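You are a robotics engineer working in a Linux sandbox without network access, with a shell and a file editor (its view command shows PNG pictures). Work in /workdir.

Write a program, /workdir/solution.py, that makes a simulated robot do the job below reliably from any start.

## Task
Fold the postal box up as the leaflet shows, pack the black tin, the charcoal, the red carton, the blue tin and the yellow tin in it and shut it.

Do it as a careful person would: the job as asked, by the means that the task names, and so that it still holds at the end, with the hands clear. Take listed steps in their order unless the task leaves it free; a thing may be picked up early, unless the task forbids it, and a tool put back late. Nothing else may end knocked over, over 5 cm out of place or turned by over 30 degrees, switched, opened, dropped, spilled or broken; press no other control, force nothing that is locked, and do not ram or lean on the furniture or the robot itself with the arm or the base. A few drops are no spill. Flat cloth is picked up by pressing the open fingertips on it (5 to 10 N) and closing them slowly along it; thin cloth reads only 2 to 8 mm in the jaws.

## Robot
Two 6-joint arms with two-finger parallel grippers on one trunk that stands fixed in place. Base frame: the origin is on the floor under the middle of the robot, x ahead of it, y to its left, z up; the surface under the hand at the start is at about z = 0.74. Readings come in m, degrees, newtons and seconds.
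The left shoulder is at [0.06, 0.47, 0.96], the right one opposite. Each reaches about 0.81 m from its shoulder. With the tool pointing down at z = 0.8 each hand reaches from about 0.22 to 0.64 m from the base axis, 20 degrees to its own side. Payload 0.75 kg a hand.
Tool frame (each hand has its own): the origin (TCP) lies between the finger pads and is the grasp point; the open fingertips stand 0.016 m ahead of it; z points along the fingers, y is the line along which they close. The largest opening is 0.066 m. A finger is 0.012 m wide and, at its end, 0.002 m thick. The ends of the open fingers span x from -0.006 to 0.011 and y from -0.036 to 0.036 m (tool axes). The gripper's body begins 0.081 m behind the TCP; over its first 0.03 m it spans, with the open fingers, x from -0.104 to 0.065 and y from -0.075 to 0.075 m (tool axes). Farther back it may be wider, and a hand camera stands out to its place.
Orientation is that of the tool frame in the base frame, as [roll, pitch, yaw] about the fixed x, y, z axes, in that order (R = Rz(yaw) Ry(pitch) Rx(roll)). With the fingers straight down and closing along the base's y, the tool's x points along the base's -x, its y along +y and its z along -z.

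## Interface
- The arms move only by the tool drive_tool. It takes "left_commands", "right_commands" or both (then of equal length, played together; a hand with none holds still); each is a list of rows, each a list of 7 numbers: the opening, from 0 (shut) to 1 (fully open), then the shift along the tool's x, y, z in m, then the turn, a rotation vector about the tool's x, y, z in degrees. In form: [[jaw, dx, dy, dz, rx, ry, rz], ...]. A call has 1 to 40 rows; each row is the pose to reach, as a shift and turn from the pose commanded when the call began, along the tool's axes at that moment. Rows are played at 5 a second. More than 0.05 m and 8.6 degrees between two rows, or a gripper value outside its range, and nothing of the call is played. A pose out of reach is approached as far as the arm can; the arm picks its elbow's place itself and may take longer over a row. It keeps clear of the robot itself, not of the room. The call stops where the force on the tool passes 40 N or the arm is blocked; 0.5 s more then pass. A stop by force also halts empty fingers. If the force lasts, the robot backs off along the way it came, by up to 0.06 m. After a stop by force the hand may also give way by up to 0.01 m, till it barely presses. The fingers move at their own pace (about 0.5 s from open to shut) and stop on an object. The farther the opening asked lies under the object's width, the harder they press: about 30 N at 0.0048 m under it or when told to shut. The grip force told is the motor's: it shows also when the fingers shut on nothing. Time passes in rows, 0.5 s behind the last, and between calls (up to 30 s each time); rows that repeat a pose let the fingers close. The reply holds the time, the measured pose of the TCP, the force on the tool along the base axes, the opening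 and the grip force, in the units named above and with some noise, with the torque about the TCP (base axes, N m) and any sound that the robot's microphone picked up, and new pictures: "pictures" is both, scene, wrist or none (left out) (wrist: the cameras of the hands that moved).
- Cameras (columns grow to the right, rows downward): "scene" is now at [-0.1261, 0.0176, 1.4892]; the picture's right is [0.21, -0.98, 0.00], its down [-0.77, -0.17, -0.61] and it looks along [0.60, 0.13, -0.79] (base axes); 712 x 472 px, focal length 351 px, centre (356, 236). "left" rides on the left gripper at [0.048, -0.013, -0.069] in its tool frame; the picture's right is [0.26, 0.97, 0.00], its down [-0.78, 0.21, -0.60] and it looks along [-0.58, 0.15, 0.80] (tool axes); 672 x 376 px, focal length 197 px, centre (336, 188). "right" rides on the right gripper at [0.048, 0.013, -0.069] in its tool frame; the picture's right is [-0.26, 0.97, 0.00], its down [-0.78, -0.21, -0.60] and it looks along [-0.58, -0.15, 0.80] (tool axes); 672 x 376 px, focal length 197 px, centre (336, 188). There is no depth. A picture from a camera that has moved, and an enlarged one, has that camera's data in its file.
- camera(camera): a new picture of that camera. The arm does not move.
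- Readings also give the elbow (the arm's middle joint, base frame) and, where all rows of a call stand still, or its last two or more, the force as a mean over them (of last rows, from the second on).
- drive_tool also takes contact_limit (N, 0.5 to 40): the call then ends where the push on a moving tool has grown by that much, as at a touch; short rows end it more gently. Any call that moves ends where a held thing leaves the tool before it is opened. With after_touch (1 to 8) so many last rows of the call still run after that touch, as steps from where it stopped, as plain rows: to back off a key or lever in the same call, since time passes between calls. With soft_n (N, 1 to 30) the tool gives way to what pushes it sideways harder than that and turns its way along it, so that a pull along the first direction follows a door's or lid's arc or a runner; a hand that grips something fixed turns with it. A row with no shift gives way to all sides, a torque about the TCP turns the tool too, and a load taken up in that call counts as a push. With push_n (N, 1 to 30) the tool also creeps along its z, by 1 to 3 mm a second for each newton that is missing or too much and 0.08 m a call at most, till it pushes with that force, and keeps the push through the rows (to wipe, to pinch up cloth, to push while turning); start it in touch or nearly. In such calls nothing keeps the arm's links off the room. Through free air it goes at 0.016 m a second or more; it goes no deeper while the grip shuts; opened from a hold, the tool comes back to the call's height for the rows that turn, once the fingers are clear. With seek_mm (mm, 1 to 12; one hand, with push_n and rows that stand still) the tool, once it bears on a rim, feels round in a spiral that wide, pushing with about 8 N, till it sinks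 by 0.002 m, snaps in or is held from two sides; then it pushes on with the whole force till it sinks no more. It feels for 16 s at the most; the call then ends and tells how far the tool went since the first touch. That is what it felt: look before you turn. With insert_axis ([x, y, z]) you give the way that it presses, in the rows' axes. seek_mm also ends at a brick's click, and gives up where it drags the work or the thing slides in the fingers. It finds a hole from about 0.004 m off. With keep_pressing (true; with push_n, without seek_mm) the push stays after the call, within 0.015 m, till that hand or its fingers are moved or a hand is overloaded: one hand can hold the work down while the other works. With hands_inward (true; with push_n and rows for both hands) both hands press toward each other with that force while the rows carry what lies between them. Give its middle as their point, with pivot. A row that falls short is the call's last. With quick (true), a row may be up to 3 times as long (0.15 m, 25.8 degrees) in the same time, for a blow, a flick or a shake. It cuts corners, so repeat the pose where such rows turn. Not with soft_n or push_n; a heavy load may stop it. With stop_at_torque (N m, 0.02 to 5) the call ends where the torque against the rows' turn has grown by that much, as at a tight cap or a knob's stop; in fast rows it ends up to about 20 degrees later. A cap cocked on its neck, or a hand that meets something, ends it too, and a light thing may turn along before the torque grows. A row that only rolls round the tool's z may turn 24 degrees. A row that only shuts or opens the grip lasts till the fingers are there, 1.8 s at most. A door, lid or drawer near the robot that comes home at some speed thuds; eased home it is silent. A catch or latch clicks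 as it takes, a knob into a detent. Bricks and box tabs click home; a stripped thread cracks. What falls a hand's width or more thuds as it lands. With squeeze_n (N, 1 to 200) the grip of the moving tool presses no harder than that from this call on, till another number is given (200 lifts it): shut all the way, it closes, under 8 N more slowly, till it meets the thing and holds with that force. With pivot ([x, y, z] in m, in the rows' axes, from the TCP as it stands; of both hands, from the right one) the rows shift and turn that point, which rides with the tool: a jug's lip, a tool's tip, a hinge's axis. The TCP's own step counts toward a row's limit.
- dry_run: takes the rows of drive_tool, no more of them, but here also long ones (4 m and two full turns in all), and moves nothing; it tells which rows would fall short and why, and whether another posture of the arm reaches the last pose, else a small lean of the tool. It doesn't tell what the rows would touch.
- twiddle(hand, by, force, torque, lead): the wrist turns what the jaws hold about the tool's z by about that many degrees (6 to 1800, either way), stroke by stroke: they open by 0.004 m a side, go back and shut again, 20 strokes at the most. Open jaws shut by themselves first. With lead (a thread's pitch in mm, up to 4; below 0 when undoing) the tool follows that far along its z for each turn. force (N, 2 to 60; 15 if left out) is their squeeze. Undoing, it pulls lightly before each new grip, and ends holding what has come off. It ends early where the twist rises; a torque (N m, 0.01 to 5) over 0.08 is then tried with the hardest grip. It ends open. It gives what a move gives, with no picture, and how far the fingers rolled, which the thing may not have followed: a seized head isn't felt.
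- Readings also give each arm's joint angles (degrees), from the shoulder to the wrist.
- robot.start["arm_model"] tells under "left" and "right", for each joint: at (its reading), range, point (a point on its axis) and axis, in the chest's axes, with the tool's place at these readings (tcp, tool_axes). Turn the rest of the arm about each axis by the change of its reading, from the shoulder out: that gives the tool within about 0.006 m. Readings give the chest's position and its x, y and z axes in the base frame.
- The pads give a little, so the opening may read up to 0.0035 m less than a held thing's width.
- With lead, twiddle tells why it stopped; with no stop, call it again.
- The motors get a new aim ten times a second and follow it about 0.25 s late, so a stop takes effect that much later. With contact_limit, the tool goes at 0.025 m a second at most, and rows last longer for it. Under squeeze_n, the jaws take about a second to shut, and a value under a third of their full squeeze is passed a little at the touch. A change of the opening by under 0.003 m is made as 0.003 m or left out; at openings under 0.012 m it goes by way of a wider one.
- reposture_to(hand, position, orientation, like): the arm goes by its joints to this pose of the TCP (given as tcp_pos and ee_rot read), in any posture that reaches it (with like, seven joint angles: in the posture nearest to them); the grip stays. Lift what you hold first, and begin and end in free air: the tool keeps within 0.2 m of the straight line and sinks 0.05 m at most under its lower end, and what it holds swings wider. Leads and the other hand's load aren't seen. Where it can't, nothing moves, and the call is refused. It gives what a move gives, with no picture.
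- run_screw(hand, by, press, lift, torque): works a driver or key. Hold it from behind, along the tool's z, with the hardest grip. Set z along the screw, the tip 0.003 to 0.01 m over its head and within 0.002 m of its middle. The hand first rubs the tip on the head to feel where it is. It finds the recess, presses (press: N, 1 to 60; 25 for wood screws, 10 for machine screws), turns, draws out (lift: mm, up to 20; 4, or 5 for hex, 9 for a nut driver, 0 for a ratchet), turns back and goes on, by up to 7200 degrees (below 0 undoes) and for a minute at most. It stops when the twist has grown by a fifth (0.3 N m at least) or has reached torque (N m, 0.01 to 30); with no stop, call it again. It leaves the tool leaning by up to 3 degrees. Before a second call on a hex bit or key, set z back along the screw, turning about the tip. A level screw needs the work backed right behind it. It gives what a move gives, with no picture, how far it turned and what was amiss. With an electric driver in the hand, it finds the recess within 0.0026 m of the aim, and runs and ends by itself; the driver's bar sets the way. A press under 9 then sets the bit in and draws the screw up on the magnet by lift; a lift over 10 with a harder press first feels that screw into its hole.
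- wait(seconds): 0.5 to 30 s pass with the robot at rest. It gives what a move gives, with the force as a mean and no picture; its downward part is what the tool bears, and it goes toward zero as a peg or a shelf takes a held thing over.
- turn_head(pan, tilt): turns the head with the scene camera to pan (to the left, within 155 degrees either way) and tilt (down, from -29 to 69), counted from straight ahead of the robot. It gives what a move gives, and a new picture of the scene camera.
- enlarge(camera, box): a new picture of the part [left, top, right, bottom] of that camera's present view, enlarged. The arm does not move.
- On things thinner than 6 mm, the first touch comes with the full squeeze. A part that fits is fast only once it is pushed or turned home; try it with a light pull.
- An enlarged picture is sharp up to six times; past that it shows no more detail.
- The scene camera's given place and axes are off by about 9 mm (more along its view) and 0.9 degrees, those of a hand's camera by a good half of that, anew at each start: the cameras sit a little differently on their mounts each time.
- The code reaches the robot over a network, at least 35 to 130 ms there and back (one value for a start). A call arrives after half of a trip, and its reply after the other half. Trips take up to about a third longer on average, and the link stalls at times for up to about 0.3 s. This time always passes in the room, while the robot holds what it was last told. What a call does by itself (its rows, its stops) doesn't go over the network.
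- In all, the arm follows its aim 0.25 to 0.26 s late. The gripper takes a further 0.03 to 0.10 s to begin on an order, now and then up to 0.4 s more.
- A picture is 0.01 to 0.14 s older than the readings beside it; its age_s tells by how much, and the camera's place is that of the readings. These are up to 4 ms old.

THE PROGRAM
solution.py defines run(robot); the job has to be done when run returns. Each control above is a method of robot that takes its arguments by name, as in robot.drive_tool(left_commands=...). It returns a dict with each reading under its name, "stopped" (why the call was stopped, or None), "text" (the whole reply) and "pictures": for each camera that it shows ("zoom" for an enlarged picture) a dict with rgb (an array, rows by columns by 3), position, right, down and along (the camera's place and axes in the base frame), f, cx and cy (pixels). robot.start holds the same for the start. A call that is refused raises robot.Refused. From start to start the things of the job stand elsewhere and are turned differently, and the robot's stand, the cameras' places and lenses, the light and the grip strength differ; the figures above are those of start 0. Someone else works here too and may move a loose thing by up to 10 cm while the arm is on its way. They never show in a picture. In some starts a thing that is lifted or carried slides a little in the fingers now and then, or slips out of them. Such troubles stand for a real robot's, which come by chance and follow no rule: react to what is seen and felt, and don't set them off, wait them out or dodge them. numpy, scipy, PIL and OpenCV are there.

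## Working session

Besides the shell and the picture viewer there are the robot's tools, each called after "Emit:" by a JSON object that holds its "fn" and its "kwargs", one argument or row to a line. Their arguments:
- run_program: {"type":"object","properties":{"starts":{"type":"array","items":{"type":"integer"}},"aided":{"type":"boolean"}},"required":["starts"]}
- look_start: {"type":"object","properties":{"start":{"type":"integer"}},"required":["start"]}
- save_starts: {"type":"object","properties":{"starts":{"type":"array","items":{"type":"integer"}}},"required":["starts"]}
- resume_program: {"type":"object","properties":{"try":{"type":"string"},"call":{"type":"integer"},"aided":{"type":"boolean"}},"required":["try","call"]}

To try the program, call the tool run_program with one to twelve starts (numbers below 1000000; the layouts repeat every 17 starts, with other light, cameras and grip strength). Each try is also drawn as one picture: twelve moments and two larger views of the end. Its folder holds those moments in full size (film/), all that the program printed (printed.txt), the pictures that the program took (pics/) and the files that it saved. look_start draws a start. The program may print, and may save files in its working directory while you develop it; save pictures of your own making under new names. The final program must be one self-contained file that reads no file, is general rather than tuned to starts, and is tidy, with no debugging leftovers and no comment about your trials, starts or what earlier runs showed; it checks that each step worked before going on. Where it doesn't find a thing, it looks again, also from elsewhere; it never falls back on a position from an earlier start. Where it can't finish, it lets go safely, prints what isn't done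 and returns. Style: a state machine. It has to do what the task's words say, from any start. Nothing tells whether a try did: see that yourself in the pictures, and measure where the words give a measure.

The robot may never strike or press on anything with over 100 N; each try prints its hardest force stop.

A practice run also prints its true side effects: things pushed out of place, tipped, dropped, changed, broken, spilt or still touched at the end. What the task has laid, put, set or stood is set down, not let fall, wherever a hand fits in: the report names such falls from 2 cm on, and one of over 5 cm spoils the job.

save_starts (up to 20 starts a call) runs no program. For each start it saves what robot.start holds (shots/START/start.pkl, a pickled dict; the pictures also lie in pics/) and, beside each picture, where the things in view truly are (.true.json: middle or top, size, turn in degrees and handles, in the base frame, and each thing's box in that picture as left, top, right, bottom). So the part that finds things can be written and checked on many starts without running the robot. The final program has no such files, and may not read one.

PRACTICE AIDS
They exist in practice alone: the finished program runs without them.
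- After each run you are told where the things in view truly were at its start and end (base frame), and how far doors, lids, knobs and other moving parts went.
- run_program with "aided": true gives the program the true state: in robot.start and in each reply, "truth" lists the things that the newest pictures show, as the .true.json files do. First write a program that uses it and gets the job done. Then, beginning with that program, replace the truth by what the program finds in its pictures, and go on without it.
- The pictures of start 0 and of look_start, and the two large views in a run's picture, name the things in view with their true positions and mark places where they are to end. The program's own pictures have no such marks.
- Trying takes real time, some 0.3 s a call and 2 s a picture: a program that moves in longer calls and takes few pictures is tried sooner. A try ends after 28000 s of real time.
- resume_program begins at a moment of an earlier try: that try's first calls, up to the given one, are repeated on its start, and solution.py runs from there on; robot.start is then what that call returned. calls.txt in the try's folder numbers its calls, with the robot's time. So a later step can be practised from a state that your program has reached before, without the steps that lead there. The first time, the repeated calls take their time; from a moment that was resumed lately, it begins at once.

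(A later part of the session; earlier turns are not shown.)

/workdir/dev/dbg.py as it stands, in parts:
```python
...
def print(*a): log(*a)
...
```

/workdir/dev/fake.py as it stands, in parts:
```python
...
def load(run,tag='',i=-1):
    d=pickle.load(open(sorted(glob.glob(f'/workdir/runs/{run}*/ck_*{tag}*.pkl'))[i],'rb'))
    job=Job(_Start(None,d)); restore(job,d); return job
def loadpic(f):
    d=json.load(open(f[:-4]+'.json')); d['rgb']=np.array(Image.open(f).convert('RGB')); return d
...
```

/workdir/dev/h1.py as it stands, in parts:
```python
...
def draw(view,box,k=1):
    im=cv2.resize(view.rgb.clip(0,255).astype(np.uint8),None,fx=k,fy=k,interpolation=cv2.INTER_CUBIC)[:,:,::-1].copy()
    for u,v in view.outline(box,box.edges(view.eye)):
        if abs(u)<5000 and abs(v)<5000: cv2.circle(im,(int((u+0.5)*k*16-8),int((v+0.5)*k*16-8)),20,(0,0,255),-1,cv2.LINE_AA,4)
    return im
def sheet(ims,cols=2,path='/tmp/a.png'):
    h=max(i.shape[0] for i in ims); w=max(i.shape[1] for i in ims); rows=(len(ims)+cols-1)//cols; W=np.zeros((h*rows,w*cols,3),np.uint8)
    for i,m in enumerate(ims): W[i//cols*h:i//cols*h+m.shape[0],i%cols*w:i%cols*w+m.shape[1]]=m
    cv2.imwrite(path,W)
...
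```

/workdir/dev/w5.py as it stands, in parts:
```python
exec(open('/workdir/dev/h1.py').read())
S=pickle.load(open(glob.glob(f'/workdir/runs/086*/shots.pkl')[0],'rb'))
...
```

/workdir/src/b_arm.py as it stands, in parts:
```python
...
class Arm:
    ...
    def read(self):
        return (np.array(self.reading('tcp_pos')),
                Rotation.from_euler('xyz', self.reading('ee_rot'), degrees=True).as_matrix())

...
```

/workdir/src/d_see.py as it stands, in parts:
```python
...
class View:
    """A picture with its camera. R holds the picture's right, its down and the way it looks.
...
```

Emit:
{"fn": "run_program", "kwargs": {
  "starts": [51,54,55,76,60,63,50,56],
  "aided": true
}}

```text
start 51: the program ran to its end; ended at 1047 s after 616 calls; force stops 0; side effects: none; picture: runs/089_start51/film.png
truly, at the start (base frame, m): postal box middle [0.397, -0.121, 0.741], turned 153.0 degrees; black tin middle [0.518, 0.159, 0.758], turned -79.0 degrees; postal box inside top [0.397, -0.123, 0.743], turned 153.0 degrees; charcoal middle [0.443, 0.153, 0.758], turned -87.0 degrees; red carton middle [0.378, 0.149, 0.757], turned -93.0 degrees; blue tin middle [0.311, 0.18, 0.758], turned -86.0 degrees; yellow tin middle [0.286, 0.108, 0.758], turned -86.0 degrees; picture ledge middle [0.455, 0.272, 0.748], turned 0.0 degrees; easel upright middle [0.455, 0.363, 0.749], turned -90.0 degrees; easel foot middle [0.45, 0.42, 0.766], turned -90.0 degrees; top rail middle [0.3, 0.35, 0.746], turned -90.0 degrees; postal box right side middle [0.289, -0.068, 0.741], turned to 0.0 degrees (shut 90.0, open 0.0); order board middle [0.398, 0.15, 0.744], turned -86.0 degrees; postal box back wall middle [0.35, -0.216, 0.741], turned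 to -0.0 degrees (shut 90.0, open 0.0); postal box right back ear middle [0.243, -0.162, 0.741], turned to 0.0 degrees (shut 90.0, open 0.0); postal box front wall middle [0.445, -0.027, 0.741], turned to -0.0 degrees (shut 90.0, open 0.0)
truly, at the end (base frame, m): postal box middle [0.363, -0.04, 0.741], turned -175.0 degrees; black tin middle [0.364, -0.072, 0.753], turned -85.0 degrees; postal box inside top [0.363, -0.042, 0.743], turned -175.0 degrees; charcoal middle [0.422, -0.063, 0.753], turned -84.0 degrees; red carton middle [0.31, -0.075, 0.752], turned -85.0 degrees; blue tin middle [0.367, 0.0, 0.753], turned -81.0 degrees; yellow tin middle [0.312, -0.006, 0.753], turned -81.0 degrees; ledge peg middle [0.283, 0.49, 0.747], turned -90.0 degrees; wing nut middle [0.285, 0.542, 0.749], turned -90.0 degrees; folded yellow painting shirt middle [0.41, -0.625, 0.771], turned -89.0 degrees; top rail middle [0.3, 0.35, 0.746], turned -90.0 degrees; folded yellow painting shirt middle [0.42, -0.62, 0.75], turned -91.0 degrees; easel foot middle [0.45, 0.42, 0.766], turned -90.0 degrees; wing nut middle [0.285, 0.608, 0.749], turned -90.0 degrees; weighted easel sole middle [0.435, 0.575, 0.754], turned -90.0 degrees; easel upright middle [0.455, 0.363, 0.749], turned -90.0 degrees
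truly, parts that move: postal box right side turns from 90 (shut) to 0 (open) degrees: 0 at the start, -0.2 to 149.7 on the way, 89.3 at the end; postal box back wall turns from 90 (shut) to 0 (open) degrees: -0 at the start, -1.1 to 90.5 on the way, 87.4 at the end; postal box right back ear turns from 90 (shut) to 0 (open) degrees: 0 at the start, -34.7 to 154.4 on the way, 90.8 at the end; postal box front wall turns from 90 (shut) to 0 (open) degrees: -0 at the start, -1.7 to 90.5 on the way, 89.4 at the end; postal box lid flap turns from 90 (shut) to 0 (open) degrees: 0 at the start, -18.5 to 117.2 on the way, 86.3 at the end; postal box right front ear turns from 90 (shut) to 0 (open) degrees: -0 at the start, -33.4 to 147.6 on the way, 89.6 at the end; postal box wall top turns from 90 (shut) to 0 (open) degrees: -0 at the start, -0.3 to 97.4 on the way, 90.4 at the end; postal box inner wall turns from 90 (shut) to 0 (open) degrees: 0 at the start, 0 to 107.4 on the way, 88.7 at the end
solution.py:944: RuntimeWarning: invalid value encountered in divide
  pattern = (shape / shape.sum() - 0.8 * ring / ring.sum()).astype(np.float32)
calls 616 t=1047 last: shut the lid; again: {}

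start 54: the program ran to its end; ended at 1075 s after 582 calls; force stops 0; side effects: none; picture: runs/089_start54/film.png
truly, at the start (base frame, m): postal box middle [0.441, -0.194, 0.742], turned -150.0 degrees; black tin middle [0.546, 0.134, 0.758], turned -84.0 degrees; postal box inside top [0.442, -0.195, 0.743], turned -150.0 degrees; charcoal middle [0.471, 0.135, 0.758], turned -91.0 degrees; red carton middle [0.406, 0.135, 0.757], turned -98.0 degrees; blue tin middle [0.342, 0.172, 0.758], turned -91.0 degrees; yellow tin middle [0.311, 0.102, 0.758], turned -91.0 degrees; order board middle [0.426, 0.135, 0.744], turned -91.0 degrees; picture ledge middle [0.505, 0.272, 0.748], turned 0.0 degrees; postal box right front ear middle [0.283, -0.162, 0.742], turned to -0.0 degrees (shut 90.0, open 0.0); postal box front wall middle [0.387, -0.102, 0.742], turned to -0.0 degrees (shut 90.0, open 0.0); postal box wall top middle [0.373, -0.079, 0.742], turned to 0.0 degrees (shut 90.0, open 0.0); top rail middle [0.35, 0.35, 0.746], turned -90.0 degrees; postal box inner wall middle [0.36, -0.056, 0.742], turned to 0.0 degrees (shut 90.0, open 0.0); postal box right side middle [0.337, -0.255, 0.742], turned to -0.0 degrees (shut 90.0, open 0.0); easel upright middle [0.506, 0.363, 0.749], turned -90.0 degrees
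truly, at the end (base frame, m): postal box middle [0.345, -0.037, 0.741], turned -174.0 degrees; black tin middle [0.345, -0.066, 0.753], turned -84.0 degrees; postal box inside top [0.346, -0.039, 0.743], turned -174.0 degrees; charcoal middle [0.401, -0.054, 0.753], turned -84.0 degrees; red carton middle [0.292, -0.07, 0.752], turned -84.0 degrees; blue tin middle [0.348, 0.007, 0.753], turned -85.0 degrees; yellow tin middle [0.292, -0.001, 0.753], turned -85.0 degrees; ledge peg middle [0.334, 0.49, 0.747], turned -90.0 degrees; wing nut middle [0.335, 0.542, 0.749], turned -90.0 degrees; top rail middle [0.35, 0.35, 0.746], turned -90.0 degrees; folded yellow painting shirt middle [0.46, -0.625, 0.771], turned -89.0 degrees; wing nut middle [0.335, 0.608, 0.749], turned -90.0 degrees; folded yellow painting shirt middle [0.47, -0.621, 0.75], turned -91.0 degrees; ledge peg middle [0.334, 0.66, 0.747], turned -90.0 degrees; easel foot middle [0.5, 0.42, 0.766], turned -90.0 degrees; weighted easel sole middle [0.485, 0.575, 0.754], turned -90.0 degrees
truly, parts that move: postal box right front ear turns from 90 (shut) to 0 (open) degrees: -0 at the start, -41 to 146.5 on the way, 89.6 at the end; postal box front wall turns from 90 (shut) to 0 (open) degrees: -0 at the start, -1.8 to 90.5 on the way, 89.4 at the end; postal box wall top turns from 90 (shut) to 0 (open) degrees: 0 at the start, -0.3 to 97 on the way, 92 at the end; postal box inner wall turns from 90 (shut) to 0 (open) degrees: 0 at the start, 0 to 106.5 on the way, 87.1 at the end; postal box right side turns from 90 (shut) to 0 (open) degrees: -0 at the start, -1.2 to 151.7 on the way, 90.1 at the end; postal box right lid wing turns from 90 (shut) to 0 (open) degrees: 0 at the start, -0.2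 to 149.7 on the way, 88.5 at the end; postal box left front ear turns from 90 (shut) to 0 (open) degrees: -0 at the start, -35.5 to 145 on the way, 89.6 at the end; postal box left back ear turns from 90 (shut) to 0 (open) degrees: 0 at the start, -36.7 to 152.6 on the way, 89.4 at the end
calls 582 t=1075 last: shut the lid; again: {}

start 55: the program ran to its end; ended at 1043 s after 566 calls; force stops 0; side effects: none; picture: runs/089_start55/film.png
truly, at the start (base frame, m): postal box middle [0.423, -0.18, 0.741], turned -170.0 degrees; black tin middle [0.571, 0.11, 0.758], turned -80.0 degrees; postal box inside top [0.424, -0.181, 0.743], turned -170.0 degrees; charcoal middle [0.496, 0.106, 0.758], turned -88.0 degrees; red carton middle [0.431, 0.103, 0.757], turned -94.0 degrees; blue tin middle [0.365, 0.137, 0.758], turned -87.0 degrees; yellow tin middle [0.338, 0.065, 0.758], turned -87.0 degrees; order board middle [0.451, 0.104, 0.744], turned -87.0 degrees; postal box right front ear middle [0.286, -0.095, 0.741], turned to -0.0 degrees (shut 90.0, open 0.0); postal box right side middle [0.305, -0.201, 0.741], turned to 0.0 degrees (shut 90.0, open 0.0); top rail middle [0.35, 0.35, 0.746], turned -90.0 degrees; postal box inner wall middle [0.395, -0.022, 0.741], turned to -0.0 degrees (shut 90.0, open 0.0); postal box front wall middle [0.405, -0.076, 0.741], turned to -0.0 degrees (shut 90.0, open 0.0); picture ledge middle [0.505, 0.272, 0.748], turned 0.0 degrees; postal box wall top middle [0.4, -0.049, 0.741], turned to -0.0 degrees (shut 90.0, open 0.0); postal box right back ear middle [0.323, -0.305, 0.741], turned to 0.0 degrees (shut 90.0, open 0.0)
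truly, at the end (base frame, m): postal box middle [0.358, -0.06, 0.741], turned -174.0 degrees; black tin middle [0.359, -0.089, 0.753], turned -84.0 degrees; postal box inside top [0.358, -0.062, 0.743], turned -174.0 degrees; charcoal middle [0.415, -0.077, 0.753], turned -84.0 degrees; red carton middle [0.306, -0.093, 0.752], turned -84.0 degrees; blue tin middle [0.362, -0.018, 0.753], turned -81.0 degrees; yellow tin middle [0.306, -0.022, 0.753], turned -81.0 degrees; ledge peg middle [0.334, 0.49, 0.747], turned -90.0 degrees; wing nut middle [0.335, 0.542, 0.749], turned -90.0 degrees; top rail middle [0.35, 0.35, 0.746], turned -90.0 degrees; wing nut middle [0.335, 0.608, 0.749], turned -90.0 degrees; folded yellow painting shirt middle [0.46, -0.625, 0.771], turned -89.0 degrees; folded yellow painting shirt middle [0.47, -0.621, 0.75], turned -91.0 degrees; easel foot middle [0.5, 0.42, 0.766], turned -90.0 degrees; ledge peg middle [0.334, 0.66, 0.747], turned -90.0 degrees; weighted easel sole middle [0.485, 0.575, 0.754], turned -90.0 degrees
truly, parts that move: postal box right front ear turns from 90 (shut) to 0 (open) degrees: -0 at the start, -30.6 to 146.3 on the way, 89.6 at the end; postal box right side turns from 90 (shut) to 0 (open) degrees: 0 at the start, -0.2 to 149 on the way, 89.9 at the end; postal box inner wall turns from 90 (shut) to 0 (open) degrees: -0 at the start, -0 to 108.6 on the way, 86 at the end; postal box front wall turns from 90 (shut) to 0 (open) degrees: -0 at the start, -1.7 to 90.5 on the way, 89.4 at the end; postal box wall top turns from 90 (shut) to 0 (open) degrees: -0 at the start, -0.3 to 97.3 on the way, 93.2 at the end; postal box right back ear turns from 90 (shut) to 0 (open) degrees: 0 at the start,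 -32.1 to 154 on the way, 89.5 at the end; postal box right lid wing turns from 90 (shut) to 0 (open) degrees: 0 at the start, 0 to 150.8 on the way, 89.2 at the end; postal box lid flap turns from 90 (shut) to 0 (open) degrees: 0 at the start, -17.7 to 117.7 on the way, 85.7 at the end
calls 566 t=1042 last: shut the lid; again: {}

start 76: the program ran to its end; ended at 1028 s after 595 calls; force stops 0; side effects: none; picture: runs/089_start76/film.png
truly, at the start (base frame, m): postal box middle [0.499, -0.282, 0.741], turned -158.0 degrees; black tin middle [0.599, 0.057, 0.758], turned -83.0 degrees; postal box inside top [0.499, -0.284, 0.743], turned -158.0 degrees; charcoal middle [0.524, 0.057, 0.758], turned -91.0 degrees; red carton middle [0.459, 0.058, 0.757], turned -97.0 degrees; blue tin middle [0.394, 0.094, 0.758], turned -90.0 degrees; yellow tin middle [0.364, 0.024, 0.758], turned -90.0 degrees; order board middle [0.479, 0.058, 0.744], turned -90.0 degrees; top rail middle [0.4, 0.25, 0.746], turned -90.0 degrees; postal box inner wall middle [0.439, -0.134, 0.741], turned to 0.0 degrees (shut 90.0, open 0.0); picture ledge middle [0.555, 0.172, 0.748], turned 0.0 degrees; postal box right front ear middle [0.347, -0.228, 0.741], turned to -0.0 degrees (shut 90.0, open 0.0); postal box right side middle [0.387, -0.327, 0.741], turned to 0.0 degrees (shut 90.0, open 0.0); postal box wall top middle [0.449, -0.159, 0.741], turned to -0.0 degrees (shut 90.0, open 0.0); postal box front wall middle [0.459, -0.184, 0.741], turned to -0.0 degrees (shut 90.0, open 0.0); easel upright middle [0.556, 0.263, 0.749], turned -90.0 degrees
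truly, at the end (base frame, m): postal box middle [0.394, -0.104, 0.741], turned -178.0 degrees; black tin middle [0.392, -0.135, 0.753], turned -88.0 degrees; postal box inside top [0.394, -0.105, 0.743], turned -178.0 degrees; charcoal middle [0.449, -0.124, 0.753], turned -88.0 degrees; red carton middle [0.337, -0.133, 0.752], turned -88.0 degrees; blue tin middle [0.401, -0.062, 0.753], turned -88.0 degrees; yellow tin middle [0.346, -0.066, 0.753], turned -89.0 degrees; wing nut middle [0.385, 0.442, 0.749], turned -90.0 degrees; wing nut middle [0.385, 0.508, 0.749], turned -90.0 degrees; ledge peg middle [0.384, 0.39, 0.747], turned -90.0 degrees; ledge peg middle [0.384, 0.56, 0.747], turned -90.0 degrees; picture clamp middle [0.388, 0.633, 0.749], turned -90.0 degrees; top rail middle [0.4, 0.25, 0.746], turned -90.0 degrees; weighted easel sole middle [0.535, 0.475, 0.754], turned -90.0 degrees; folded yellow painting shirt middle [0.51, -0.725, 0.771], turned -89.0 degrees; mast knob middle [0.357, 0.715, 0.748], turned -90.0 degrees
truly, parts that move: postal box inner wall turns from 90 (shut) to 0 (open) degrees: 0 at the start, 0 to 109.2 on the way, 84.5 at the end; postal box right front ear turns from 90 (shut) to 0 (open) degrees: -0 at the start, -32.1 to 145.7 on the way, 89.6 at the end; postal box right side turns from 90 (shut) to 0 (open) degrees: 0 at the start, -0.4 to 149.4 on the way, 89.8 at the end; postal box wall top turns from 90 (shut) to 0 (open) degrees: -0 at the start, -0.3 to 97.2 on the way, 94.6 at the end; postal box front wall turns from 90 (shut) to 0 (open) degrees: -0 at the start, -2 to 90.5 on the way, 89.4 at the end; postal box right lid wing turns from 90 (shut) to 0 (open) degrees: 0 at the start, -0.7 to 150.4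 on the way, 88.2 at the end; postal box right back ear turns from 90 (shut) to 0 (open) degrees: 0 at the start, -33.4 to 153.4 on the way, 89.4 at the end; postal box lid turns from 90 (shut) to 0 (open) degrees: 0 at the start, -0.5 to 94.9 on the way, 94.2 at the end
calls 595 t=1028 last: shut the lid; again: {}

start 60: the program ran to its end; ended at 220 s after 200 calls; force stops 0; side effects: none; picture: runs/089_start60/film.png
truly, at the start (base frame, m): postal box middle [0.359, -0.235, 0.741], turned 161.0 degrees; black tin middle [0.529, 0.053, 0.758], turned -78.0 degrees; postal box inside top [0.358, -0.236, 0.743], turned 161.0 degrees; charcoal middle [0.454, 0.047, 0.758], turned -86.0 degrees; red carton middle [0.389, 0.041, 0.757], turned -92.0 degrees; blue tin middle [0.322, 0.072, 0.758], turned -85.0 degrees; yellow tin middle [0.298, -0.001, 0.758], turned -85.0 degrees; postal box left side middle [0.473, -0.274, 0.741], turned to 0.0 degrees (shut 90.0, open 0.0); postal box left front ear middle [0.508, -0.173, 0.741], turned to -0.0 degrees (shut 90.0, open 0.0); postal box left back ear middle [0.438, -0.373, 0.741], turned to 0.0 degrees (shut 90.0, open 0.0); postal box front wall middle [0.393, -0.135, 0.741], turned to -0.0 degrees (shut 90.0, open 0.0); postal box back wall middle [0.324, -0.335, 0.741], turned to -0.0 degrees (shut 90.0, open 0.0); postal box wall top middle [0.402, -0.109, 0.741], turned to -0.0 degrees (shut 90.0, open 0.0); box leaflet middle [0.714, -0.298, 0.873], turned -81.0 degrees; postal box inner wall middle [0.411, -0.083, 0.741], turned to -0.0 degrees (shut 90.0, open 0.0); postal box left lid wing middle [0.394, -0.469, 0.741], turned to 0.0 degrees (shut 90.0, open 0.0)
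truly, at the end (base frame, m): postal box middle [0.359, -0.235, 0.741], turned 161.0 degrees; black tin middle [0.529, 0.053, 0.758], turned -78.0 degrees; postal box inside top [0.358, -0.236, 0.743], turned 161.0 degrees; charcoal middle [0.454, 0.047, 0.758], turned -86.0 degrees; red carton middle [0.389, 0.041, 0.757], turned -92.0 degrees; blue tin middle [0.322, 0.072, 0.758], turned -85.0 degrees; yellow tin middle [0.298, -0.001, 0.758], turned -85.0 degrees; wing nut middle [0.285, 0.442, 0.749], turned -90.0 degrees; wing nut middle [0.285, 0.508, 0.749], turned -90.0 degrees; postal box lid flap middle [0.259, -0.52, 0.741], turned to 0.0 degrees (shut 90.0, open 0.0); ledge peg middle [0.284, 0.39, 0.747], turned -90.0 degrees; ledge peg middle [0.284, 0.56, 0.747], turned -90.0 degrees; postal box lid middle [0.291, -0.429, 0.741], turned to -0.0 degrees (shut 90.0, open 0.0); folded yellow painting shirt middle [0.41, -0.725, 0.771], turned -89.0 degrees; postal box left lid wing middle [0.394, -0.469, 0.741], turned to 0.0 degrees (shut 90.0, open 0.0); picture clamp middle [0.288, 0.633, 0.749], turned -90.0 degrees
truly, parts that move: postal box left side turns from 90 (shut) to 0 (open) degrees: 0 at the start, 0 to 0 on the way, 0 at the end; postal box left front ear turns from 90 (shut) to 0 (open) degrees: -0 at the start, -0 to -0 on the way, -0 at the end; postal box left back ear turns from 90 (shut) to 0 (open) degrees: 0 at the start, 0 to 0 on the way, 0 at the end; postal box front wall turns from 90 (shut) to 0 (open) degrees: -0 at the start, -0 to -0 on the way, -0 at the end; postal box back wall turns from 90 (shut) to 0 (open) degrees: -0 at the start, -0 to -0 on the way, -0 at the end; postal box wall top turns from 90 (shut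) to 0 (open) degrees: -0 at the start, -0 to -0 on the way, -0 at the end; postal box inner wall turns from 90 (shut) to 0 (open) degrees: -0 at the start, -0 to -0 on the way, -0 at the end; postal box left lid wing turns from 90 (shut) to 0 (open) degrees: 0 at the start, 0 to 0 on the way, 0 at the end
calls 200 t=220 last: lift the back ear of the far side; again: {'lift the back ear of the far side': 6, 'recover': 5}
   fold lift the back ear of the far side: the finger missed the end of the ear
   fold lift the back ear of the far side: the finger missed the end of the ear
   fold lift the back ear of the far side: the finger missed the end of the ear
   fold lift the back ear of the far side: the finger missed the end of the ear
   fold lift the back ear of the far side: the finger missed the end of the ear

start 63: the program ran to its end; ended at 1035 s after 584 calls; force stops 0; side effects: none; picture: runs/089_start63/film.png
truly, at the start (base frame, m): postal box middle [0.404, -0.151, 0.741], turned 178.0 degrees; black tin middle [0.574, 0.158, 0.758], turned -76.0 degrees; postal box inside top [0.404, -0.153, 0.743], turned 178.0 degrees; charcoal middle [0.5, 0.149, 0.758], turned -83.0 degrees; red carton middle [0.435, 0.141, 0.757], turned -90.0 degrees; blue tin middle [0.366, 0.168, 0.758], turned -83.0 degrees; yellow tin middle [0.345, 0.095, 0.758], turned -83.0 degrees; postal box right side middle [0.283, -0.148, 0.741], turned to 0.0 degrees (shut 90.0, open 0.0); postal box right front ear middle [0.287, -0.04, 0.741], turned to -0.0 degrees (shut 90.0, open 0.0); postal box front wall middle [0.407, -0.046, 0.741], turned to -0.0 degrees (shut 90.0, open 0.0); postal box wall top middle [0.408, -0.018, 0.741], turned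 to -0.0 degrees (shut 90.0, open 0.0); postal box inner wall middle [0.409, 0.009, 0.741], turned to 0.0 degrees (shut 90.0, open 0.0); postal box right back ear middle [0.28, -0.253, 0.741], turned to 0.0 degrees (shut 90.0, open 0.0); postal box back wall middle [0.401, -0.257, 0.741], turned to -0.0 degrees (shut 90.0, open 0.0); postal box left side middle [0.524, -0.155, 0.741], turned to 0.0 degrees (shut 90.0, open 0.0); postal box left front ear middle [0.527, -0.047, 0.741], turned to -0.0 degrees (shut 90.0, open 0.0)
truly, at the end (base frame, m): postal box middle [0.365, -0.044, 0.741], turned -174.0 degrees; black tin middle [0.367, -0.07, 0.753], turned -85.0 degrees; postal box inside top [0.365, -0.046, 0.743], turned -174.0 degrees; charcoal middle [0.424, -0.061, 0.753], turned -84.0 degrees; red carton middle [0.317, -0.076, 0.752], turned -85.0 degrees; blue tin middle [0.371, 0.0, 0.753], turned -76.0 degrees; yellow tin middle [0.314, -0.006, 0.753], turned -76.0 degrees; ledge peg middle [0.334, 0.49, 0.747], turned -90.0 degrees; wing nut middle [0.335, 0.542, 0.749], turned -90.0 degrees; top rail middle [0.35, 0.35, 0.746], turned -90.0 degrees; folded yellow painting shirt middle [0.46, -0.625, 0.771], turned -89.0 degrees; wing nut middle [0.335, 0.608, 0.749], turned -90.0 degrees; folded yellow painting shirt middle [0.47, -0.621, 0.75], turned -91.0 degrees; easel foot middle [0.5, 0.42, 0.766], turned -90.0 degrees; ledge peg middle [0.334, 0.66, 0.747], turned -90.0 degrees; weighted easel sole middle [0.485, 0.575, 0.754], turned -90.0 degrees
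truly, parts that move: postal box right side turns from 90 (shut) to 0 (open) degrees: 0 at the start, -0.6 to 149 on the way, 90.5 at the end; postal box right front ear turns from 90 (shut) to 0 (open) degrees: -0 at the start, -30.8 to 146.6 on the way, 89.6 at the end; postal box front wall turns from 90 (shut) to 0 (open) degrees: -0 at the start, -1.7 to 90.5 on the way, 89.4 at the end; postal box wall top turns from 90 (shut) to 0 (open) degrees: -0 at the start, -0.3 to 97.4 on the way, 93.6 at the end; postal box inner wall turns from 90 (shut) to 0 (open) degrees: 0 at the start, 0 to 108.4 on the way, 85.5 at the end; postal box right back ear turns from 90 (shut) to 0 (open) degrees: 0 at the start, -32.4 to 154.6 on the way, 89.7 at the end; postal box back wall turns from 90 (shut) to 0 (open) degrees: -0 at the start, -0.9 to 90.5 on the way, 87.4 at the end; postal box left side turns from 90 (shut) to 0 (open) degrees: 0 at the start, -0.2 to 149.9 on the way, 89.8 at the end
calls 584 t=1035 last: shut the lid; again: {}

start 50: the program ran to its end; ended at 1053 s after 577 calls; force stops 0; side effects: none; picture: runs/089_start50/film.png
truly, at the start (base frame, m): postal box middle [0.405, -0.167, 0.741], turned -158.0 degrees; black tin middle [0.552, 0.134, 0.758], turned -89.0 degrees; postal box inside top [0.406, -0.169, 0.743], turned -158.0 degrees; charcoal middle [0.478, 0.142, 0.758], turned -96.0 degrees; red carton middle [0.413, 0.149, 0.757], turned -103.0 degrees; blue tin middle [0.352, 0.191, 0.758], turned -96.0 degrees; yellow tin middle [0.315, 0.124, 0.758], turned -96.0 degrees; postal box front wall middle [0.367, -0.069, 0.741], turned to -0.0 degrees (shut 90.0, open 0.0); postal box wall top middle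 [0.357, -0.043, 0.741], turned to -0.0 degrees (shut 90.0, open 0.0); postal box inner wall middle [0.347, -0.018, 0.741], turned to 0.0 degrees (shut 90.0, open 0.0); postal box right front ear middle [0.254, -0.112, 0.741], turned to -0.0 degrees (shut 90.0, open 0.0); postal box right side middle [0.293, -0.212, 0.741], turned to 0.0 degrees (shut 90.0, open 0.0); postal box left front ear middle [0.478, -0.023, 0.741], turned to -0.0 degrees (shut 90.0, open 0.0); order board middle [0.433, 0.147, 0.744], turned -96.0 degrees; postal box left side middle [0.518, -0.123, 0.741], turned to 0.0 degrees (shut 90.0, open 0.0); postal box back wall middle [0.444, -0.266, 0.741], turned to -0.0 degrees (shut 90.0, open 0.0)
truly, at the end (base frame, m): postal box middle [0.362, -0.052, 0.741], turned -176.0 degrees; black tin middle [0.361, -0.078, 0.753], turned -86.0 degrees; postal box inside top [0.362, -0.053, 0.743], turned -176.0 degrees; charcoal middle [0.419, -0.071, 0.753], turned -86.0 degrees; red carton middle [0.308, -0.084, 0.752], turned -85.0 degrees; blue tin middle [0.366, -0.007, 0.753], turned -91.0 degrees; yellow tin middle [0.31, -0.013, 0.753], turned -91.0 degrees; ledge peg middle [0.333, 0.49, 0.747], turned -90.0 degrees; wing nut middle [0.335, 0.542, 0.749], turned -90.0 degrees; top rail middle [0.35, 0.35, 0.746], turned -90.0 degrees; wing nut middle [0.335, 0.608, 0.749], turned -90.0 degrees; folded yellow painting shirt middle [0.46, -0.625, 0.771], turned -89.0 degrees; folded yellow painting shirt middle [0.47, -0.62, 0.75], turned -91.0 degrees; easel foot middle [0.5, 0.42, 0.766], turned -90.0 degrees; ledge peg middle [0.333, 0.66, 0.747], turned -90.0 degrees; easel upright middle [0.505, 0.363, 0.749], turned -90.0 degrees
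truly, parts that move: postal box front wall turns from 90 (shut) to 0 (open) degrees: -0 at the start, -1.6 to 90.5 on the way, 89.4 at the end; postal box wall top turns from 90 (shut) to 0 (open) degrees: -0 at the start, -0.3 to 97.5 on the way, 90 at the end; postal box inner wall turns from 90 (shut) to 0 (open) degrees: 0 at the start, 0 to 110 on the way, 89.2 at the end; postal box right front ear turns from 90 (shut) to 0 (open) degrees: -0 at the start, -24.6 to 147.7 on the way, 89.6 at the end; postal box right side turns from 90 (shut) to 0 (open) degrees: 0 at the start, -1.3 to 144.9 on the way, 89.4 at the end; postal box left front ear turns from 90 (shut) to 0 (open) degrees: -0 at the start, -35.8 to 145 on the way, 89.6 at the end; postal box left side turns from 90 (shut) to 0 (open) degrees: 0 at the start, -0.2 to 150.3 on the way, 89.7 at the end; postal box back wall turns from 90 (shut) to 0 (open) degrees: -0 at the start, -0.8 to 90.5 on the way, 87.4 at the end
calls 577 t=1052 last: shut the lid; again: {}

start 56: the program ran to its end; ended at 1003 s after 573 calls; force stops 0; side effects: none; picture: runs/089_start56/film.png
truly, at the start (base frame, m): postal box middle [0.385, -0.185, 0.741], turned 172.0 degrees; black tin middle [0.53, 0.088, 0.758], turned -81.0 degrees; postal box inside top [0.385, -0.186, 0.743], turned 172.0 degrees; charcoal middle [0.455, 0.085, 0.758], turned -88.0 degrees; red carton middle [0.39, 0.083, 0.757], turned -95.0 degrees; blue tin middle [0.324, 0.116, 0.758], turned -88.0 degrees; yellow tin middle [0.296, 0.045, 0.758], turned -88.0 degrees; postal box right side middle [0.265, -0.169, 0.741], turned to 0.0 degrees (shut 90.0, open 0.0); postal box right front ear middle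 [0.28, -0.062, 0.741], turned to -0.0 degrees (shut 90.0, open 0.0); postal box front wall middle [0.399, -0.08, 0.741], turned to -0.0 degrees (shut 90.0, open 0.0); postal box wall top middle [0.403, -0.053, 0.741], turned to -0.0 degrees (shut 90.0, open 0.0); postal box right back ear middle [0.252, -0.273, 0.741], turned to 0.0 degrees (shut 90.0, open 0.0); postal box inner wall middle [0.406, -0.026, 0.741], turned to -0.0 degrees (shut 90.0, open 0.0); postal box back wall middle [0.371, -0.29, 0.741], turned to -0.0 degrees (shut 90.0, open 0.0); postal box left side middle [0.505, -0.201, 0.741], turned to 0.0 degrees (shut 90.0, open 0.0); postal box left front ear middle [0.519, -0.094, 0.741], turned to -0.0 degrees (shut 90.0, open 0.0)
truly, at the end (base frame, m): postal box middle [0.359, -0.074, 0.741], turned 179.0 degrees; black tin middle [0.358, -0.103, 0.753], turned -90.0 degrees; postal box inside top [0.359, -0.076, 0.743], turned 179.0 degrees; charcoal middle [0.42, -0.099, 0.753], turned -91.0 degrees; red carton middle [0.307, -0.103, 0.752], turned -91.0 degrees; blue tin middle [0.366, -0.032, 0.753], turned -88.0 degrees; yellow tin middle [0.31, -0.031, 0.753], turned -87.0 degrees; ledge peg middle [0.284, 0.44, 0.747], turned -90.0 degrees; wing nut middle [0.285, 0.492, 0.749], turned -90.0 degrees; wing nut middle [0.285, 0.558, 0.749], turned -90.0 degrees; folded yellow painting shirt middle [0.41, -0.675, 0.771], turned -89.0 degrees; weighted easel sole middle [0.435, 0.525, 0.754], turned -90.0 degrees; folded yellow painting shirt middle [0.42, -0.671, 0.75], turned -91.0 degrees; top rail middle [0.3, 0.3, 0.746], turned -90.0 degrees; ledge peg middle [0.284, 0.61, 0.747], turned -90.0 degrees; easel foot middle [0.45,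 0.37, 0.766], turned -90.0 degrees
truly, parts that move: postal box right side turns from 90 (shut) to 0 (open) degrees: 0 at the start, -1 to 149.3 on the way, 89.8 at the end; postal box right front ear turns from 90 (shut) to 0 (open) degrees: -0 at the start, -31.8 to 146.8 on the way, 89.6 at the end; postal box front wall turns from 90 (shut) to 0 (open) degrees: -0 at the start, -1.2 to 90.5 on the way, 89.4 at the end; postal box wall top turns from 90 (shut) to 0 (open) degrees: -0 at the start, -0.3 to 97.5 on the way, 94.4 at the end; postal box right back ear turns from 90 (shut) to 0 (open) degrees: 0 at the start, -33.4 to 153.3 on the way, 89.5 at the end; postal box inner wall turns from 90 (shut) to 0 (open) degrees: -0 at the start, -0 to 109.7 on the way, 84.8 at the end; postal box back wall turns from 90 (shut) to 0 (open) degrees: -0 at the start, -1.3 to 90.5 on the way, 87.4 at the end; postal box left side turns from 90 (shut) to 0 (open) degrees: 0 at the start, -0.7 to 151.4 on the way, 90.4 at the end
calls 572 t=1003 last: shut the lid; again: {}
```

```bash
cd /workdir; sed -E 's/ +/ /g' runs/089_start60/log.txt | grep -vE 'fits|err \[.*tilt' | cut -c1-170 | head -40; echo; grep -h 'landed\|level\|closed' runs/089*/log.txt | grep -v '^$' | sed -E 's/ +/ /g; s/ r err.*F/ F/' | paste - - - | cut -c1-200
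```

```text
[5] survey 0.78 t=5.2 true [0.359, -0.235] 161, est [ 0.386 -0.241] 160.0
agree [0.88 0.92 0.86 0.89 0.96 0.92 0.87 0.92 0.89 0.85 0.91 0.96 0.93 0.92]
[55] survey 0.78 t=46.8 true [0.359, -0.235] 161, est [ 0.392 -0.252] 160.9
agree [0.94 0.94 0.88 0.81 0.94 0.95 0.89 0.9 0.92 0.88 0.92 0.91]
[95] survey 0.78 t=85.3 true [0.359, -0.235] 161, est [ 0.392 -0.252] 160.9
[97] == fold lift the back ear of the far side
 landed [-0.8 -0.2 -6. ] r err [0. 0. 0.] [0. 0. 0.] F [-11.5, -2.4, 17.0] w 0.0651 0.1
 level [ 0.1 65.8 0.2] r err [-1. 0.3 2.6] [-0.7 -0.4 1.3] F [12.5, 4.5, 13.6] w 0.0653 0.1
 closed r err [ -4.1 -10.4 1.5] [-1.5 0.9 0.9] F [-8.3, -8.4, 30.8] w 0.0454 4.5
 SETBACK the finger missed the end of the ear ['state:2669', 'fold:2493', 'lift_ear:1373']
setback: the finger missed the end of the ear
[105] == recover 
[117] survey 0.78 t=113.4 true [0.359, -0.235] 161, est [ 0.392 -0.252] 160.9
[118] == fold lift the back ear of the far side
 landed [-1.6 -1. -5.8] r err [0. 0. 0.] [0. 0. 0.] F [-4.4, -1.5, 15.2] w 0.0655 0.0
 level [-0. 66. 0.2] r err [-0.8 0.1 2.6] [-0.6 -0.4 1.1] F [7.9, 4.1, 14.3] w 0.0653 0.1
 closed r err [ -3.5 -10.3 1.1] [-1.5 0.9 0.8] F [-7.9, -8.0, 31.1] w 0.046 4.1
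 SETBACK the finger missed the end of the ear ['state:2669', 'fold:2493', 'lift_ear:1373']
setback: the finger missed the end of the ear
[126] == recover 
[137] survey 0.78 t=139.5 true [0.359, -0.235] 161, est [ 0.392 -0.252] 160.9
[138] == fold lift the back ear of the far side
 landed [-1.1 -0.9 -5.8] r err [0. 0. 0.] [0. 0. 0.] F [-6.3, -1.7, 17.1] w 0.0653 0.1
 level [-0. 65.9 0.3] r err [-0.8 0.1 2.6] [-0.7 -0.4 1.2] F [11.1, 5.2, 15.4] w 0.0651 0.0
 closed r err [ -3.9 -10.6 1.3] [-1.5 0.8 0.9] F [-8.1, -8.6, 29.8] w 0.0451 4.1
 SETBACK the finger missed the end of the ear ['state:2669', 'fold:2493', 'lift_ear:1373']
setback: the finger missed the end of the ear
[146] == recover 
[157] survey 0.78 t=165.7 true [0.359, -0.235] 161, est [ 0.392 -0.252] 160.9
[158] == fold lift the back ear of the far side
 landed [ 0.8 0.6 -5.8] r err [0. 0. 0.] [0. 0. 0.] F [-12.6, -2.4, 18.7] w 0.0647 0.1
 level [ 0.5 65.9 0.1] r err [-1.3 0.1 2.5] [-0.5 -0.2 1.3] F [13.6, 5.3, 12.0] w 0.0649 0.0
 closed r err [ -4.6 -10.8 1. ] [-1.4 0.7 0.9] F [-10.6, -8.3, 30.6] w 0.0443 4.4
 SETBACK the finger missed the end of the ear ['state:2669', 'fold:2493', 'lift_ear:1373']
setback: the finger missed the end of the ear
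[166] == recover 
[177] survey 0.78 t=191.9 true [0.359, -0.235] 161, est [ 0.392 -0.252] 160.9
[178] == fold lift the back ear of the far side
 landed [-0.8 0.4 -5.6] r err [0. 0. 0.] [0. 0. 0.] F [-14.3, -4.2, 17.7] w 0.0651 0.0
 level [-0. 65.7 -0.1] r err [-0.7 0.3 2.3] [-0.4 -0.3 1.2] F [12.6, 4.2, 13.3] w 0.0653 0.1

 landed [-1.2 -0.3 -3.4] F [-4.1, -1.4, 22.3] w 0.0655 0.0	 level [-0.2 65.8 -2.2] F [1.7, 3.8, 24.6] w 0.066 0.1	 closed F [-1.7, -2.2, 26.3] w 0.0611 8.6
 landed [-0.9 0.2 -3.1] F [-12.9, -4.0, 13.6] w 0.0648 0.0	 level [ 0.3 66.1 -2.2] F [12.9, 5.5, 9.3] w 0.066 1.5	 closed F [-4.1, -2.3, 21.1] w 0.0612 9.4
 landed [-0.7 -1. -1. ] F [-5.2, -3.0, 14.6] w 0.0652 0.0	 level [ 2.5 67.8 -2.3] F [9.1, 8.5, 12.1] w 0.0654 0.1	 closed F [-6.4, -5.5, 26.2] w 0.0602 7.6
 landed [-0.8 0.2 -2.8] F [-3.3, -4.1, 20.9] w 0.0644 0.1	 level [ 0.4 66.3 -2.5] F [8.9, 7.3, 7.9] w 0.066 1.5	 closed F [-2.0, -2.7, 22.3] w 0.0598 7.6
 landed [-1.4 0.6 -2.5] F [-2.1, -1.5, 20.0] w 0.0659 0.1	 level [ 0.1 65.8 -2.2] F [-3.3, 1.1, 20.5] w 0.0659 0.1	 closed F [5.8, 2.5, 24.7] w 0.0611 8.3
 landed [-1.1 0. -2.5] F [-4.3, -2.8, 12.7] w 0.0653 0.0	 level [ 0. 66.1 -2.2] F [13.5, 6.7, 9.9] w 0.0659 0.6	 closed F [-4.5, -1.9, 21.4] w 0.0619 9.3
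 landed [-0.6 -0.1 -2.6] F [-4.8, -3.6, 24.8] w 0.0652 0.0	 level [-0.1 66. -2.7] F [7.1, 7.3, 8.1] w 0.0659 0.1	 closed F [-0.5, -0.7, 24.6] w 0.0612 7.0
 landed [-1.5 -0.9 -2.5] F [-1.1, 0.3, 12.8] w 0.0652 0.1	 level [ 0.8 66.9 -2.1] F [12.3, 6.8, 10.3] w 0.0659 1.3	 closed F [-6.3, -4.0, 22.4] w 0.0603 7.0
 landed [-1.6 -0.3 -1.4] F [-4.6, -3.6, 12.9] w 0.0653 0.0	 level [ 2. 66.8 -2.4] F [12.6, 7.2, 9.5] w 0.066 0.1	 closed F [-4.8, -4.6, 22.7] w 0.062 8.5
 landed [ 0.3 -0.1 -2.1] F [-12.7, -8.2, 23.5] w 0.0647 0.1	 level [ 0.1 65.7 -2.6] F [8.5, 7.4, 7.8] w 0.066 1.3	 closed F [-3.0, -3.5, 23.5] w 0.0617 8.9
 landed [-0.8 -0.2 -6. ] F [-11.5, -2.4, 17.0] w 0.0651 0.1	 level [ 0.1 65.8 0.2] F [12.5, 4.5, 13.6] w 0.0653 0.1	 closed F [-8.3, -8.4, 30.8] w 0.0454 4.5
 landed [-1.6 -1. -5.8] F [-4.4, -1.5, 15.2] w 0.0655 0.0	 level [-0. 66. 0.2] F [7.9, 4.1, 14.3] w 0.0653 0.1	 closed F [-7.9, -8.0, 31.1] w 0.046 4.1
 landed [-1.1 -0.9 -5.8] F [-6.3, -1.7, 17.1] w 0.0653 0.1	 level [-0. 65.9 0.3] F [11.1, 5.2, 15.4] w 0.0651 0.0	 closed F [-8.1, -8.6, 29.8] w 0.0451 4.1
 landed [ 0.8 0.6 -5.8] F [-12.6, -2.4, 18.7] w 0.0647 0.1	 level [ 0.5 65.9 0.1] F [13.6, 5.3, 12.0] w 0.0649 0.0	 closed F [-10.6, -8.3, 30.6] w 0.0443 4.4
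 landed [-0.8 0.4 -5.6] F [-14.3, -4.2, 17.7] w 0.0651 0.0	 level [-0. 65.7 -0.1] F [12.6, 4.2, 13.3] w 0.0653 0.1	 closed F [-7.4, -8.1, 31.9] w 0.0454 3.9
 landed [-1.3 -1.1 -2.8] F [-2.5, -3.8, 19.5] w 0.0651 0.0	 level [ 0.3 66.2 -2.4] F [7.6, 9.1, 7.1] w 0.066 0.1	 closed F [-4.8, -7.5, 30.0] w 0.0616 7.2
 landed [-0.4 -1.2 -2.8] F [-3.0, -1.0, 11.3] w 0.0653 0.0	 level [ 1.2 66.8 -2.7] F [13.3, 6.6, 10.2] w 0.066 0.2	 closed F [-4.2, -1.9, 22.8] w 0.0625 7.5
 landed [-1.2 -0.7 -2.5] F [-3.7, 0.8, 18.0] w 0.0659 0.1	 level [-0.1 65.9 -2.6] F [-2.6, 2.3, 20.9] w 0.0659 0.0	 closed F [3.2, -0.5, 18.7] w 0.0616 8.7
 landed [-1.3 -1.4 -3.2] F [0.8, 2.4, 12.9] w 0.0652 0.1	 level [ 0.8 66.7 -2. ] F [12.5, 6.0, 9.6] w 0.0659 1.5	 closed F [-7.9, -1.9, 22.9] w 0.0626 6.4
```

```bash
cd /workdir && for d in runs/089*; do echo -n "$d: "; grep -oE 'survey [0-9.]+' $d/log.txt | awk '{printf "%s ", substr($2,3)}'; echo; done; grep -E 'fits|in box|err' runs/089_start51/log.txt | grep -v ' F \[' | sed -E 's/ +/ /g' | head -50 | cut -c1-120; for d in runs/089*; do grep -A8 '== fold press' $d/log.txt | grep -E 'TRUE' | grep -oE ' (top)=[0-9./]+' | tr '\n' ' '; echo; done
```

```text
runs/089_start50: 98 98 99 95 76 66 93 80 78 78 67 71 74 77 76 70 72 60 66 70 70 68 61 65 66 66 64 64 67 69 67 68 87 
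runs/089_start51: 88 88 88 86 87 79 69 80 77 61 57 71 75 73 73 72 73 62 64 66 65 60 52 45 53 53 52 53 56 59 59 61 80 
runs/089_start54: 99 99 99 96 96 76 76 88 66 64 67 59 62 72 81 78 76 72 57 62 67 64 64 61 59 62 60 63 63 64 65 65 64 70 
runs/089_start55: 99 99 99 97 77 84 95 81 81 80 74 74 81 80 71 73 56 67 65 67 60 63 63 65 62 60 59 63 62 62 61 74 
runs/089_start56: 99 99 99 98 99 94 89 88 87 71 82 84 83 82 77 80 80 65 71 75 73 71 72 67 68 69 69 67 70 71 72 72 82 
runs/089_start60: 78 78 78 78 78 78 78 78 
runs/089_start63: 99 99 99 97 98 80 76 98 84 87 87 85 75 79 81 81 76 74 59 66 67 67 67 59 57 59 60 59 60 64 64 66 66 63 
runs/089_start76: 99 99 99 95 96 76 77 97 97 96 98 84 78 74 73 61 61 59 51 62 60 65 64 58 60 60 66 64 68 68 68 68 66 73 
 fits black tin [0. 0.44 0.84]
 black tin [0.515 0.159 0.748] yaw -169 err [ -2.5 0.2 -10. ] -0 tilt 0
 fits charcoal [0. 0.49 0.87 0.67]
 charcoal [0.441 0.152 0.748] yaw -178 err [ -2.2 -0.5 -10. ] -1 tilt 0
 red carton [0.377 0.15 0.748] yaw 178 err [-1.3 1. -9. ] 1 tilt 0
 fits blue tin [0. 0.38 0.81]
 blue tin [0.309 0.18 0.748] yaw -180 err [ -1.8 0.4 -10. ] -4 tilt 0
 fits yellow tin [0. 0.4 0.81]
 yellow tin [0.284 0.109 0.748] yaw -180 err [ -1.9 1.5 -10. ] -4 tilt 0
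 fits black tin [0. 0.42 0.85]
 black tin [0.511 0.15 0.748] yaw -169 err [ -7.4 -9.1 -10. ] 0 tilt 0
 fits charcoal [0. 0.49 0.89 0.67]
 charcoal [0.436 0.145 0.748] yaw -177 err [ -6.8 -7.6 -10. ] -0 tilt 0
 red carton [0.372 0.143 0.748] yaw 178 err [-6.3 -6.2 -9. ] 1 tilt 0
 fits blue tin [0. 0.4 0.81]
 blue tin [0.304 0.173 0.748] yaw -180 err [ -7. -6.8 -10. ] -4 tilt 0
 fits yellow tin [0. 0.41 0.81]
 yellow tin [0.279 0.102 0.748] yaw -180 err [ -7.1 -5.7 -10. ] -4 tilt 0
 black tin in box [-0. 28. 3.] yaw -1 err [ -6.6 -3.3 -10. ] -1 tilt 0
 fits black tin [0.66 0.51 0.6 0.18 0.04 0.13 0.01]
 black tin in box [-0. 28. 3.] yaw -1 err [ -6.5 -3.4 -10. ] -1 tilt 0
 charcoal in box [-57. 25. 3.] yaw 0 err [ -8.1 -4.3 -10. ] -0 tilt 0
 black tin in box [-0. 28. 3.] yaw -1 err [ -6.5 -3.4 -10. ] -1 tilt 0
 charcoal in box [-56. 25. 3.] yaw 1 err [ -8.8 -4.4 -10. ] 1 tilt 0
 red carton in box [55. 27. 3.] yaw 0 err [-7.5 -3.9 -9. ] 0 tilt 0
 fits black tin [0.6 0.5 0.6 0.19 0.08 0.18 0. ]
 black tin in box [-0. 30. 3.] yaw -1 err [ -6.3 -5.4 -10. ] -1 tilt 0
 charcoal in box [-56. 25. 3.] yaw 1 err [ -8.7 -4.4 -10. ] 1 tilt 0
 fits red carton [0.64 0.46 0.64 0.43 0.02 0. 0.04 0. 0. 0. ]
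 red carton in box [55. 27. 3.] yaw 0 err [-7.6 -3.9 -9. ] 0 tilt 0
 blue tin in box [ -6. -40. 3.] yaw 0 err [ -8.9 -5.9 -10. ] -4 tilt 0
 fits black tin [0.57 0.54 0.57 0.19 0.12 0.18 0.08]
 black tin in box [-0. 30. 3.] yaw -1 err [ -6.3 -5.4 -10. ] -1 tilt 0
 charcoal in box [-57. 25. 3.] yaw 0 err [ -8.1 -4.3 -10. ] -0 tilt 0
 fits red carton [0.47 0.46 0.47 0.34 0.02 0.04 0.06 0. 0. 0. ]
 red carton in box [55. 27. 3.] yaw 0 err [-7.6 -3.8 -9. ] 0 tilt 0
 blue tin in box [ -6. -40. 3.] yaw 0 err [ -8.9 -6. -10. ] -4 tilt 0
 yellow tin in box [ 48. -40. 3.] yaw 0 err [ -7.9 -4.8 -10. ] -4 tilt 0
 top=79.1  top=89.7  top=90.2  top=88.0  top=90.4  top=90.5 
 top=79.7  top=89.3  top=90.1  top=88.0  top=90.5  top=90.9 
 top=79.3  top=92.4  top=92.7  top=89.4  top=92.4  top=92.4 
 top=79.4  top=91.3  top=91.9  top=89.1  top=93.9  top=93.9 
 top=80.8  top=94.5  top=94.8  top=90.2  top=94.2  top=94.7 

 top=81.4  top=94.8  top=94.6  top=90.0  top=93.6  top=94.3 
 top=79.2  top=94.7  top=94.5  top=90.7  top=94.8  top=94.8 
```

```bash
cd /workdir && ls runs/089_start60/pics | head -12; cat > /tmp/t.py <<'EOF'
exec(open('/workdir/dev/h1.py').read())
job=load('089_start60','decide',0); rig=job.rig
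fs=sorted(glob.glob('/workdir/runs/089_start60/pics/*.png')); ims=[]
z=[f for f in fs if 'zoom' in f]
p=loadpic(z[1]); v=View(p,job.sight.grey,*job.sight.pose); ims.append(draw(v,rig.box))
ims.append((v.mask*255).astype(np.uint8)[...,None].repeat(3,2))
r=[f for f in fs if 'right' in f]
for f in (r[4],r[9]): ims.append(cv2.imread(f))
print(job.sight.grey,p['rgb'].shape)
sheet(ims)
EOF
python3 /tmp/t.py
```

```text
000_left.json
000_left.png
000_right.json
000_right.png
000_scene.json
000_scene.png
003_scene.json
003_scene.png
004_zoom.json
004_zoom.png
005_zoom.json
005_zoom.png
[169.05  172.092 170.57 ] (472, 712, 3)
```

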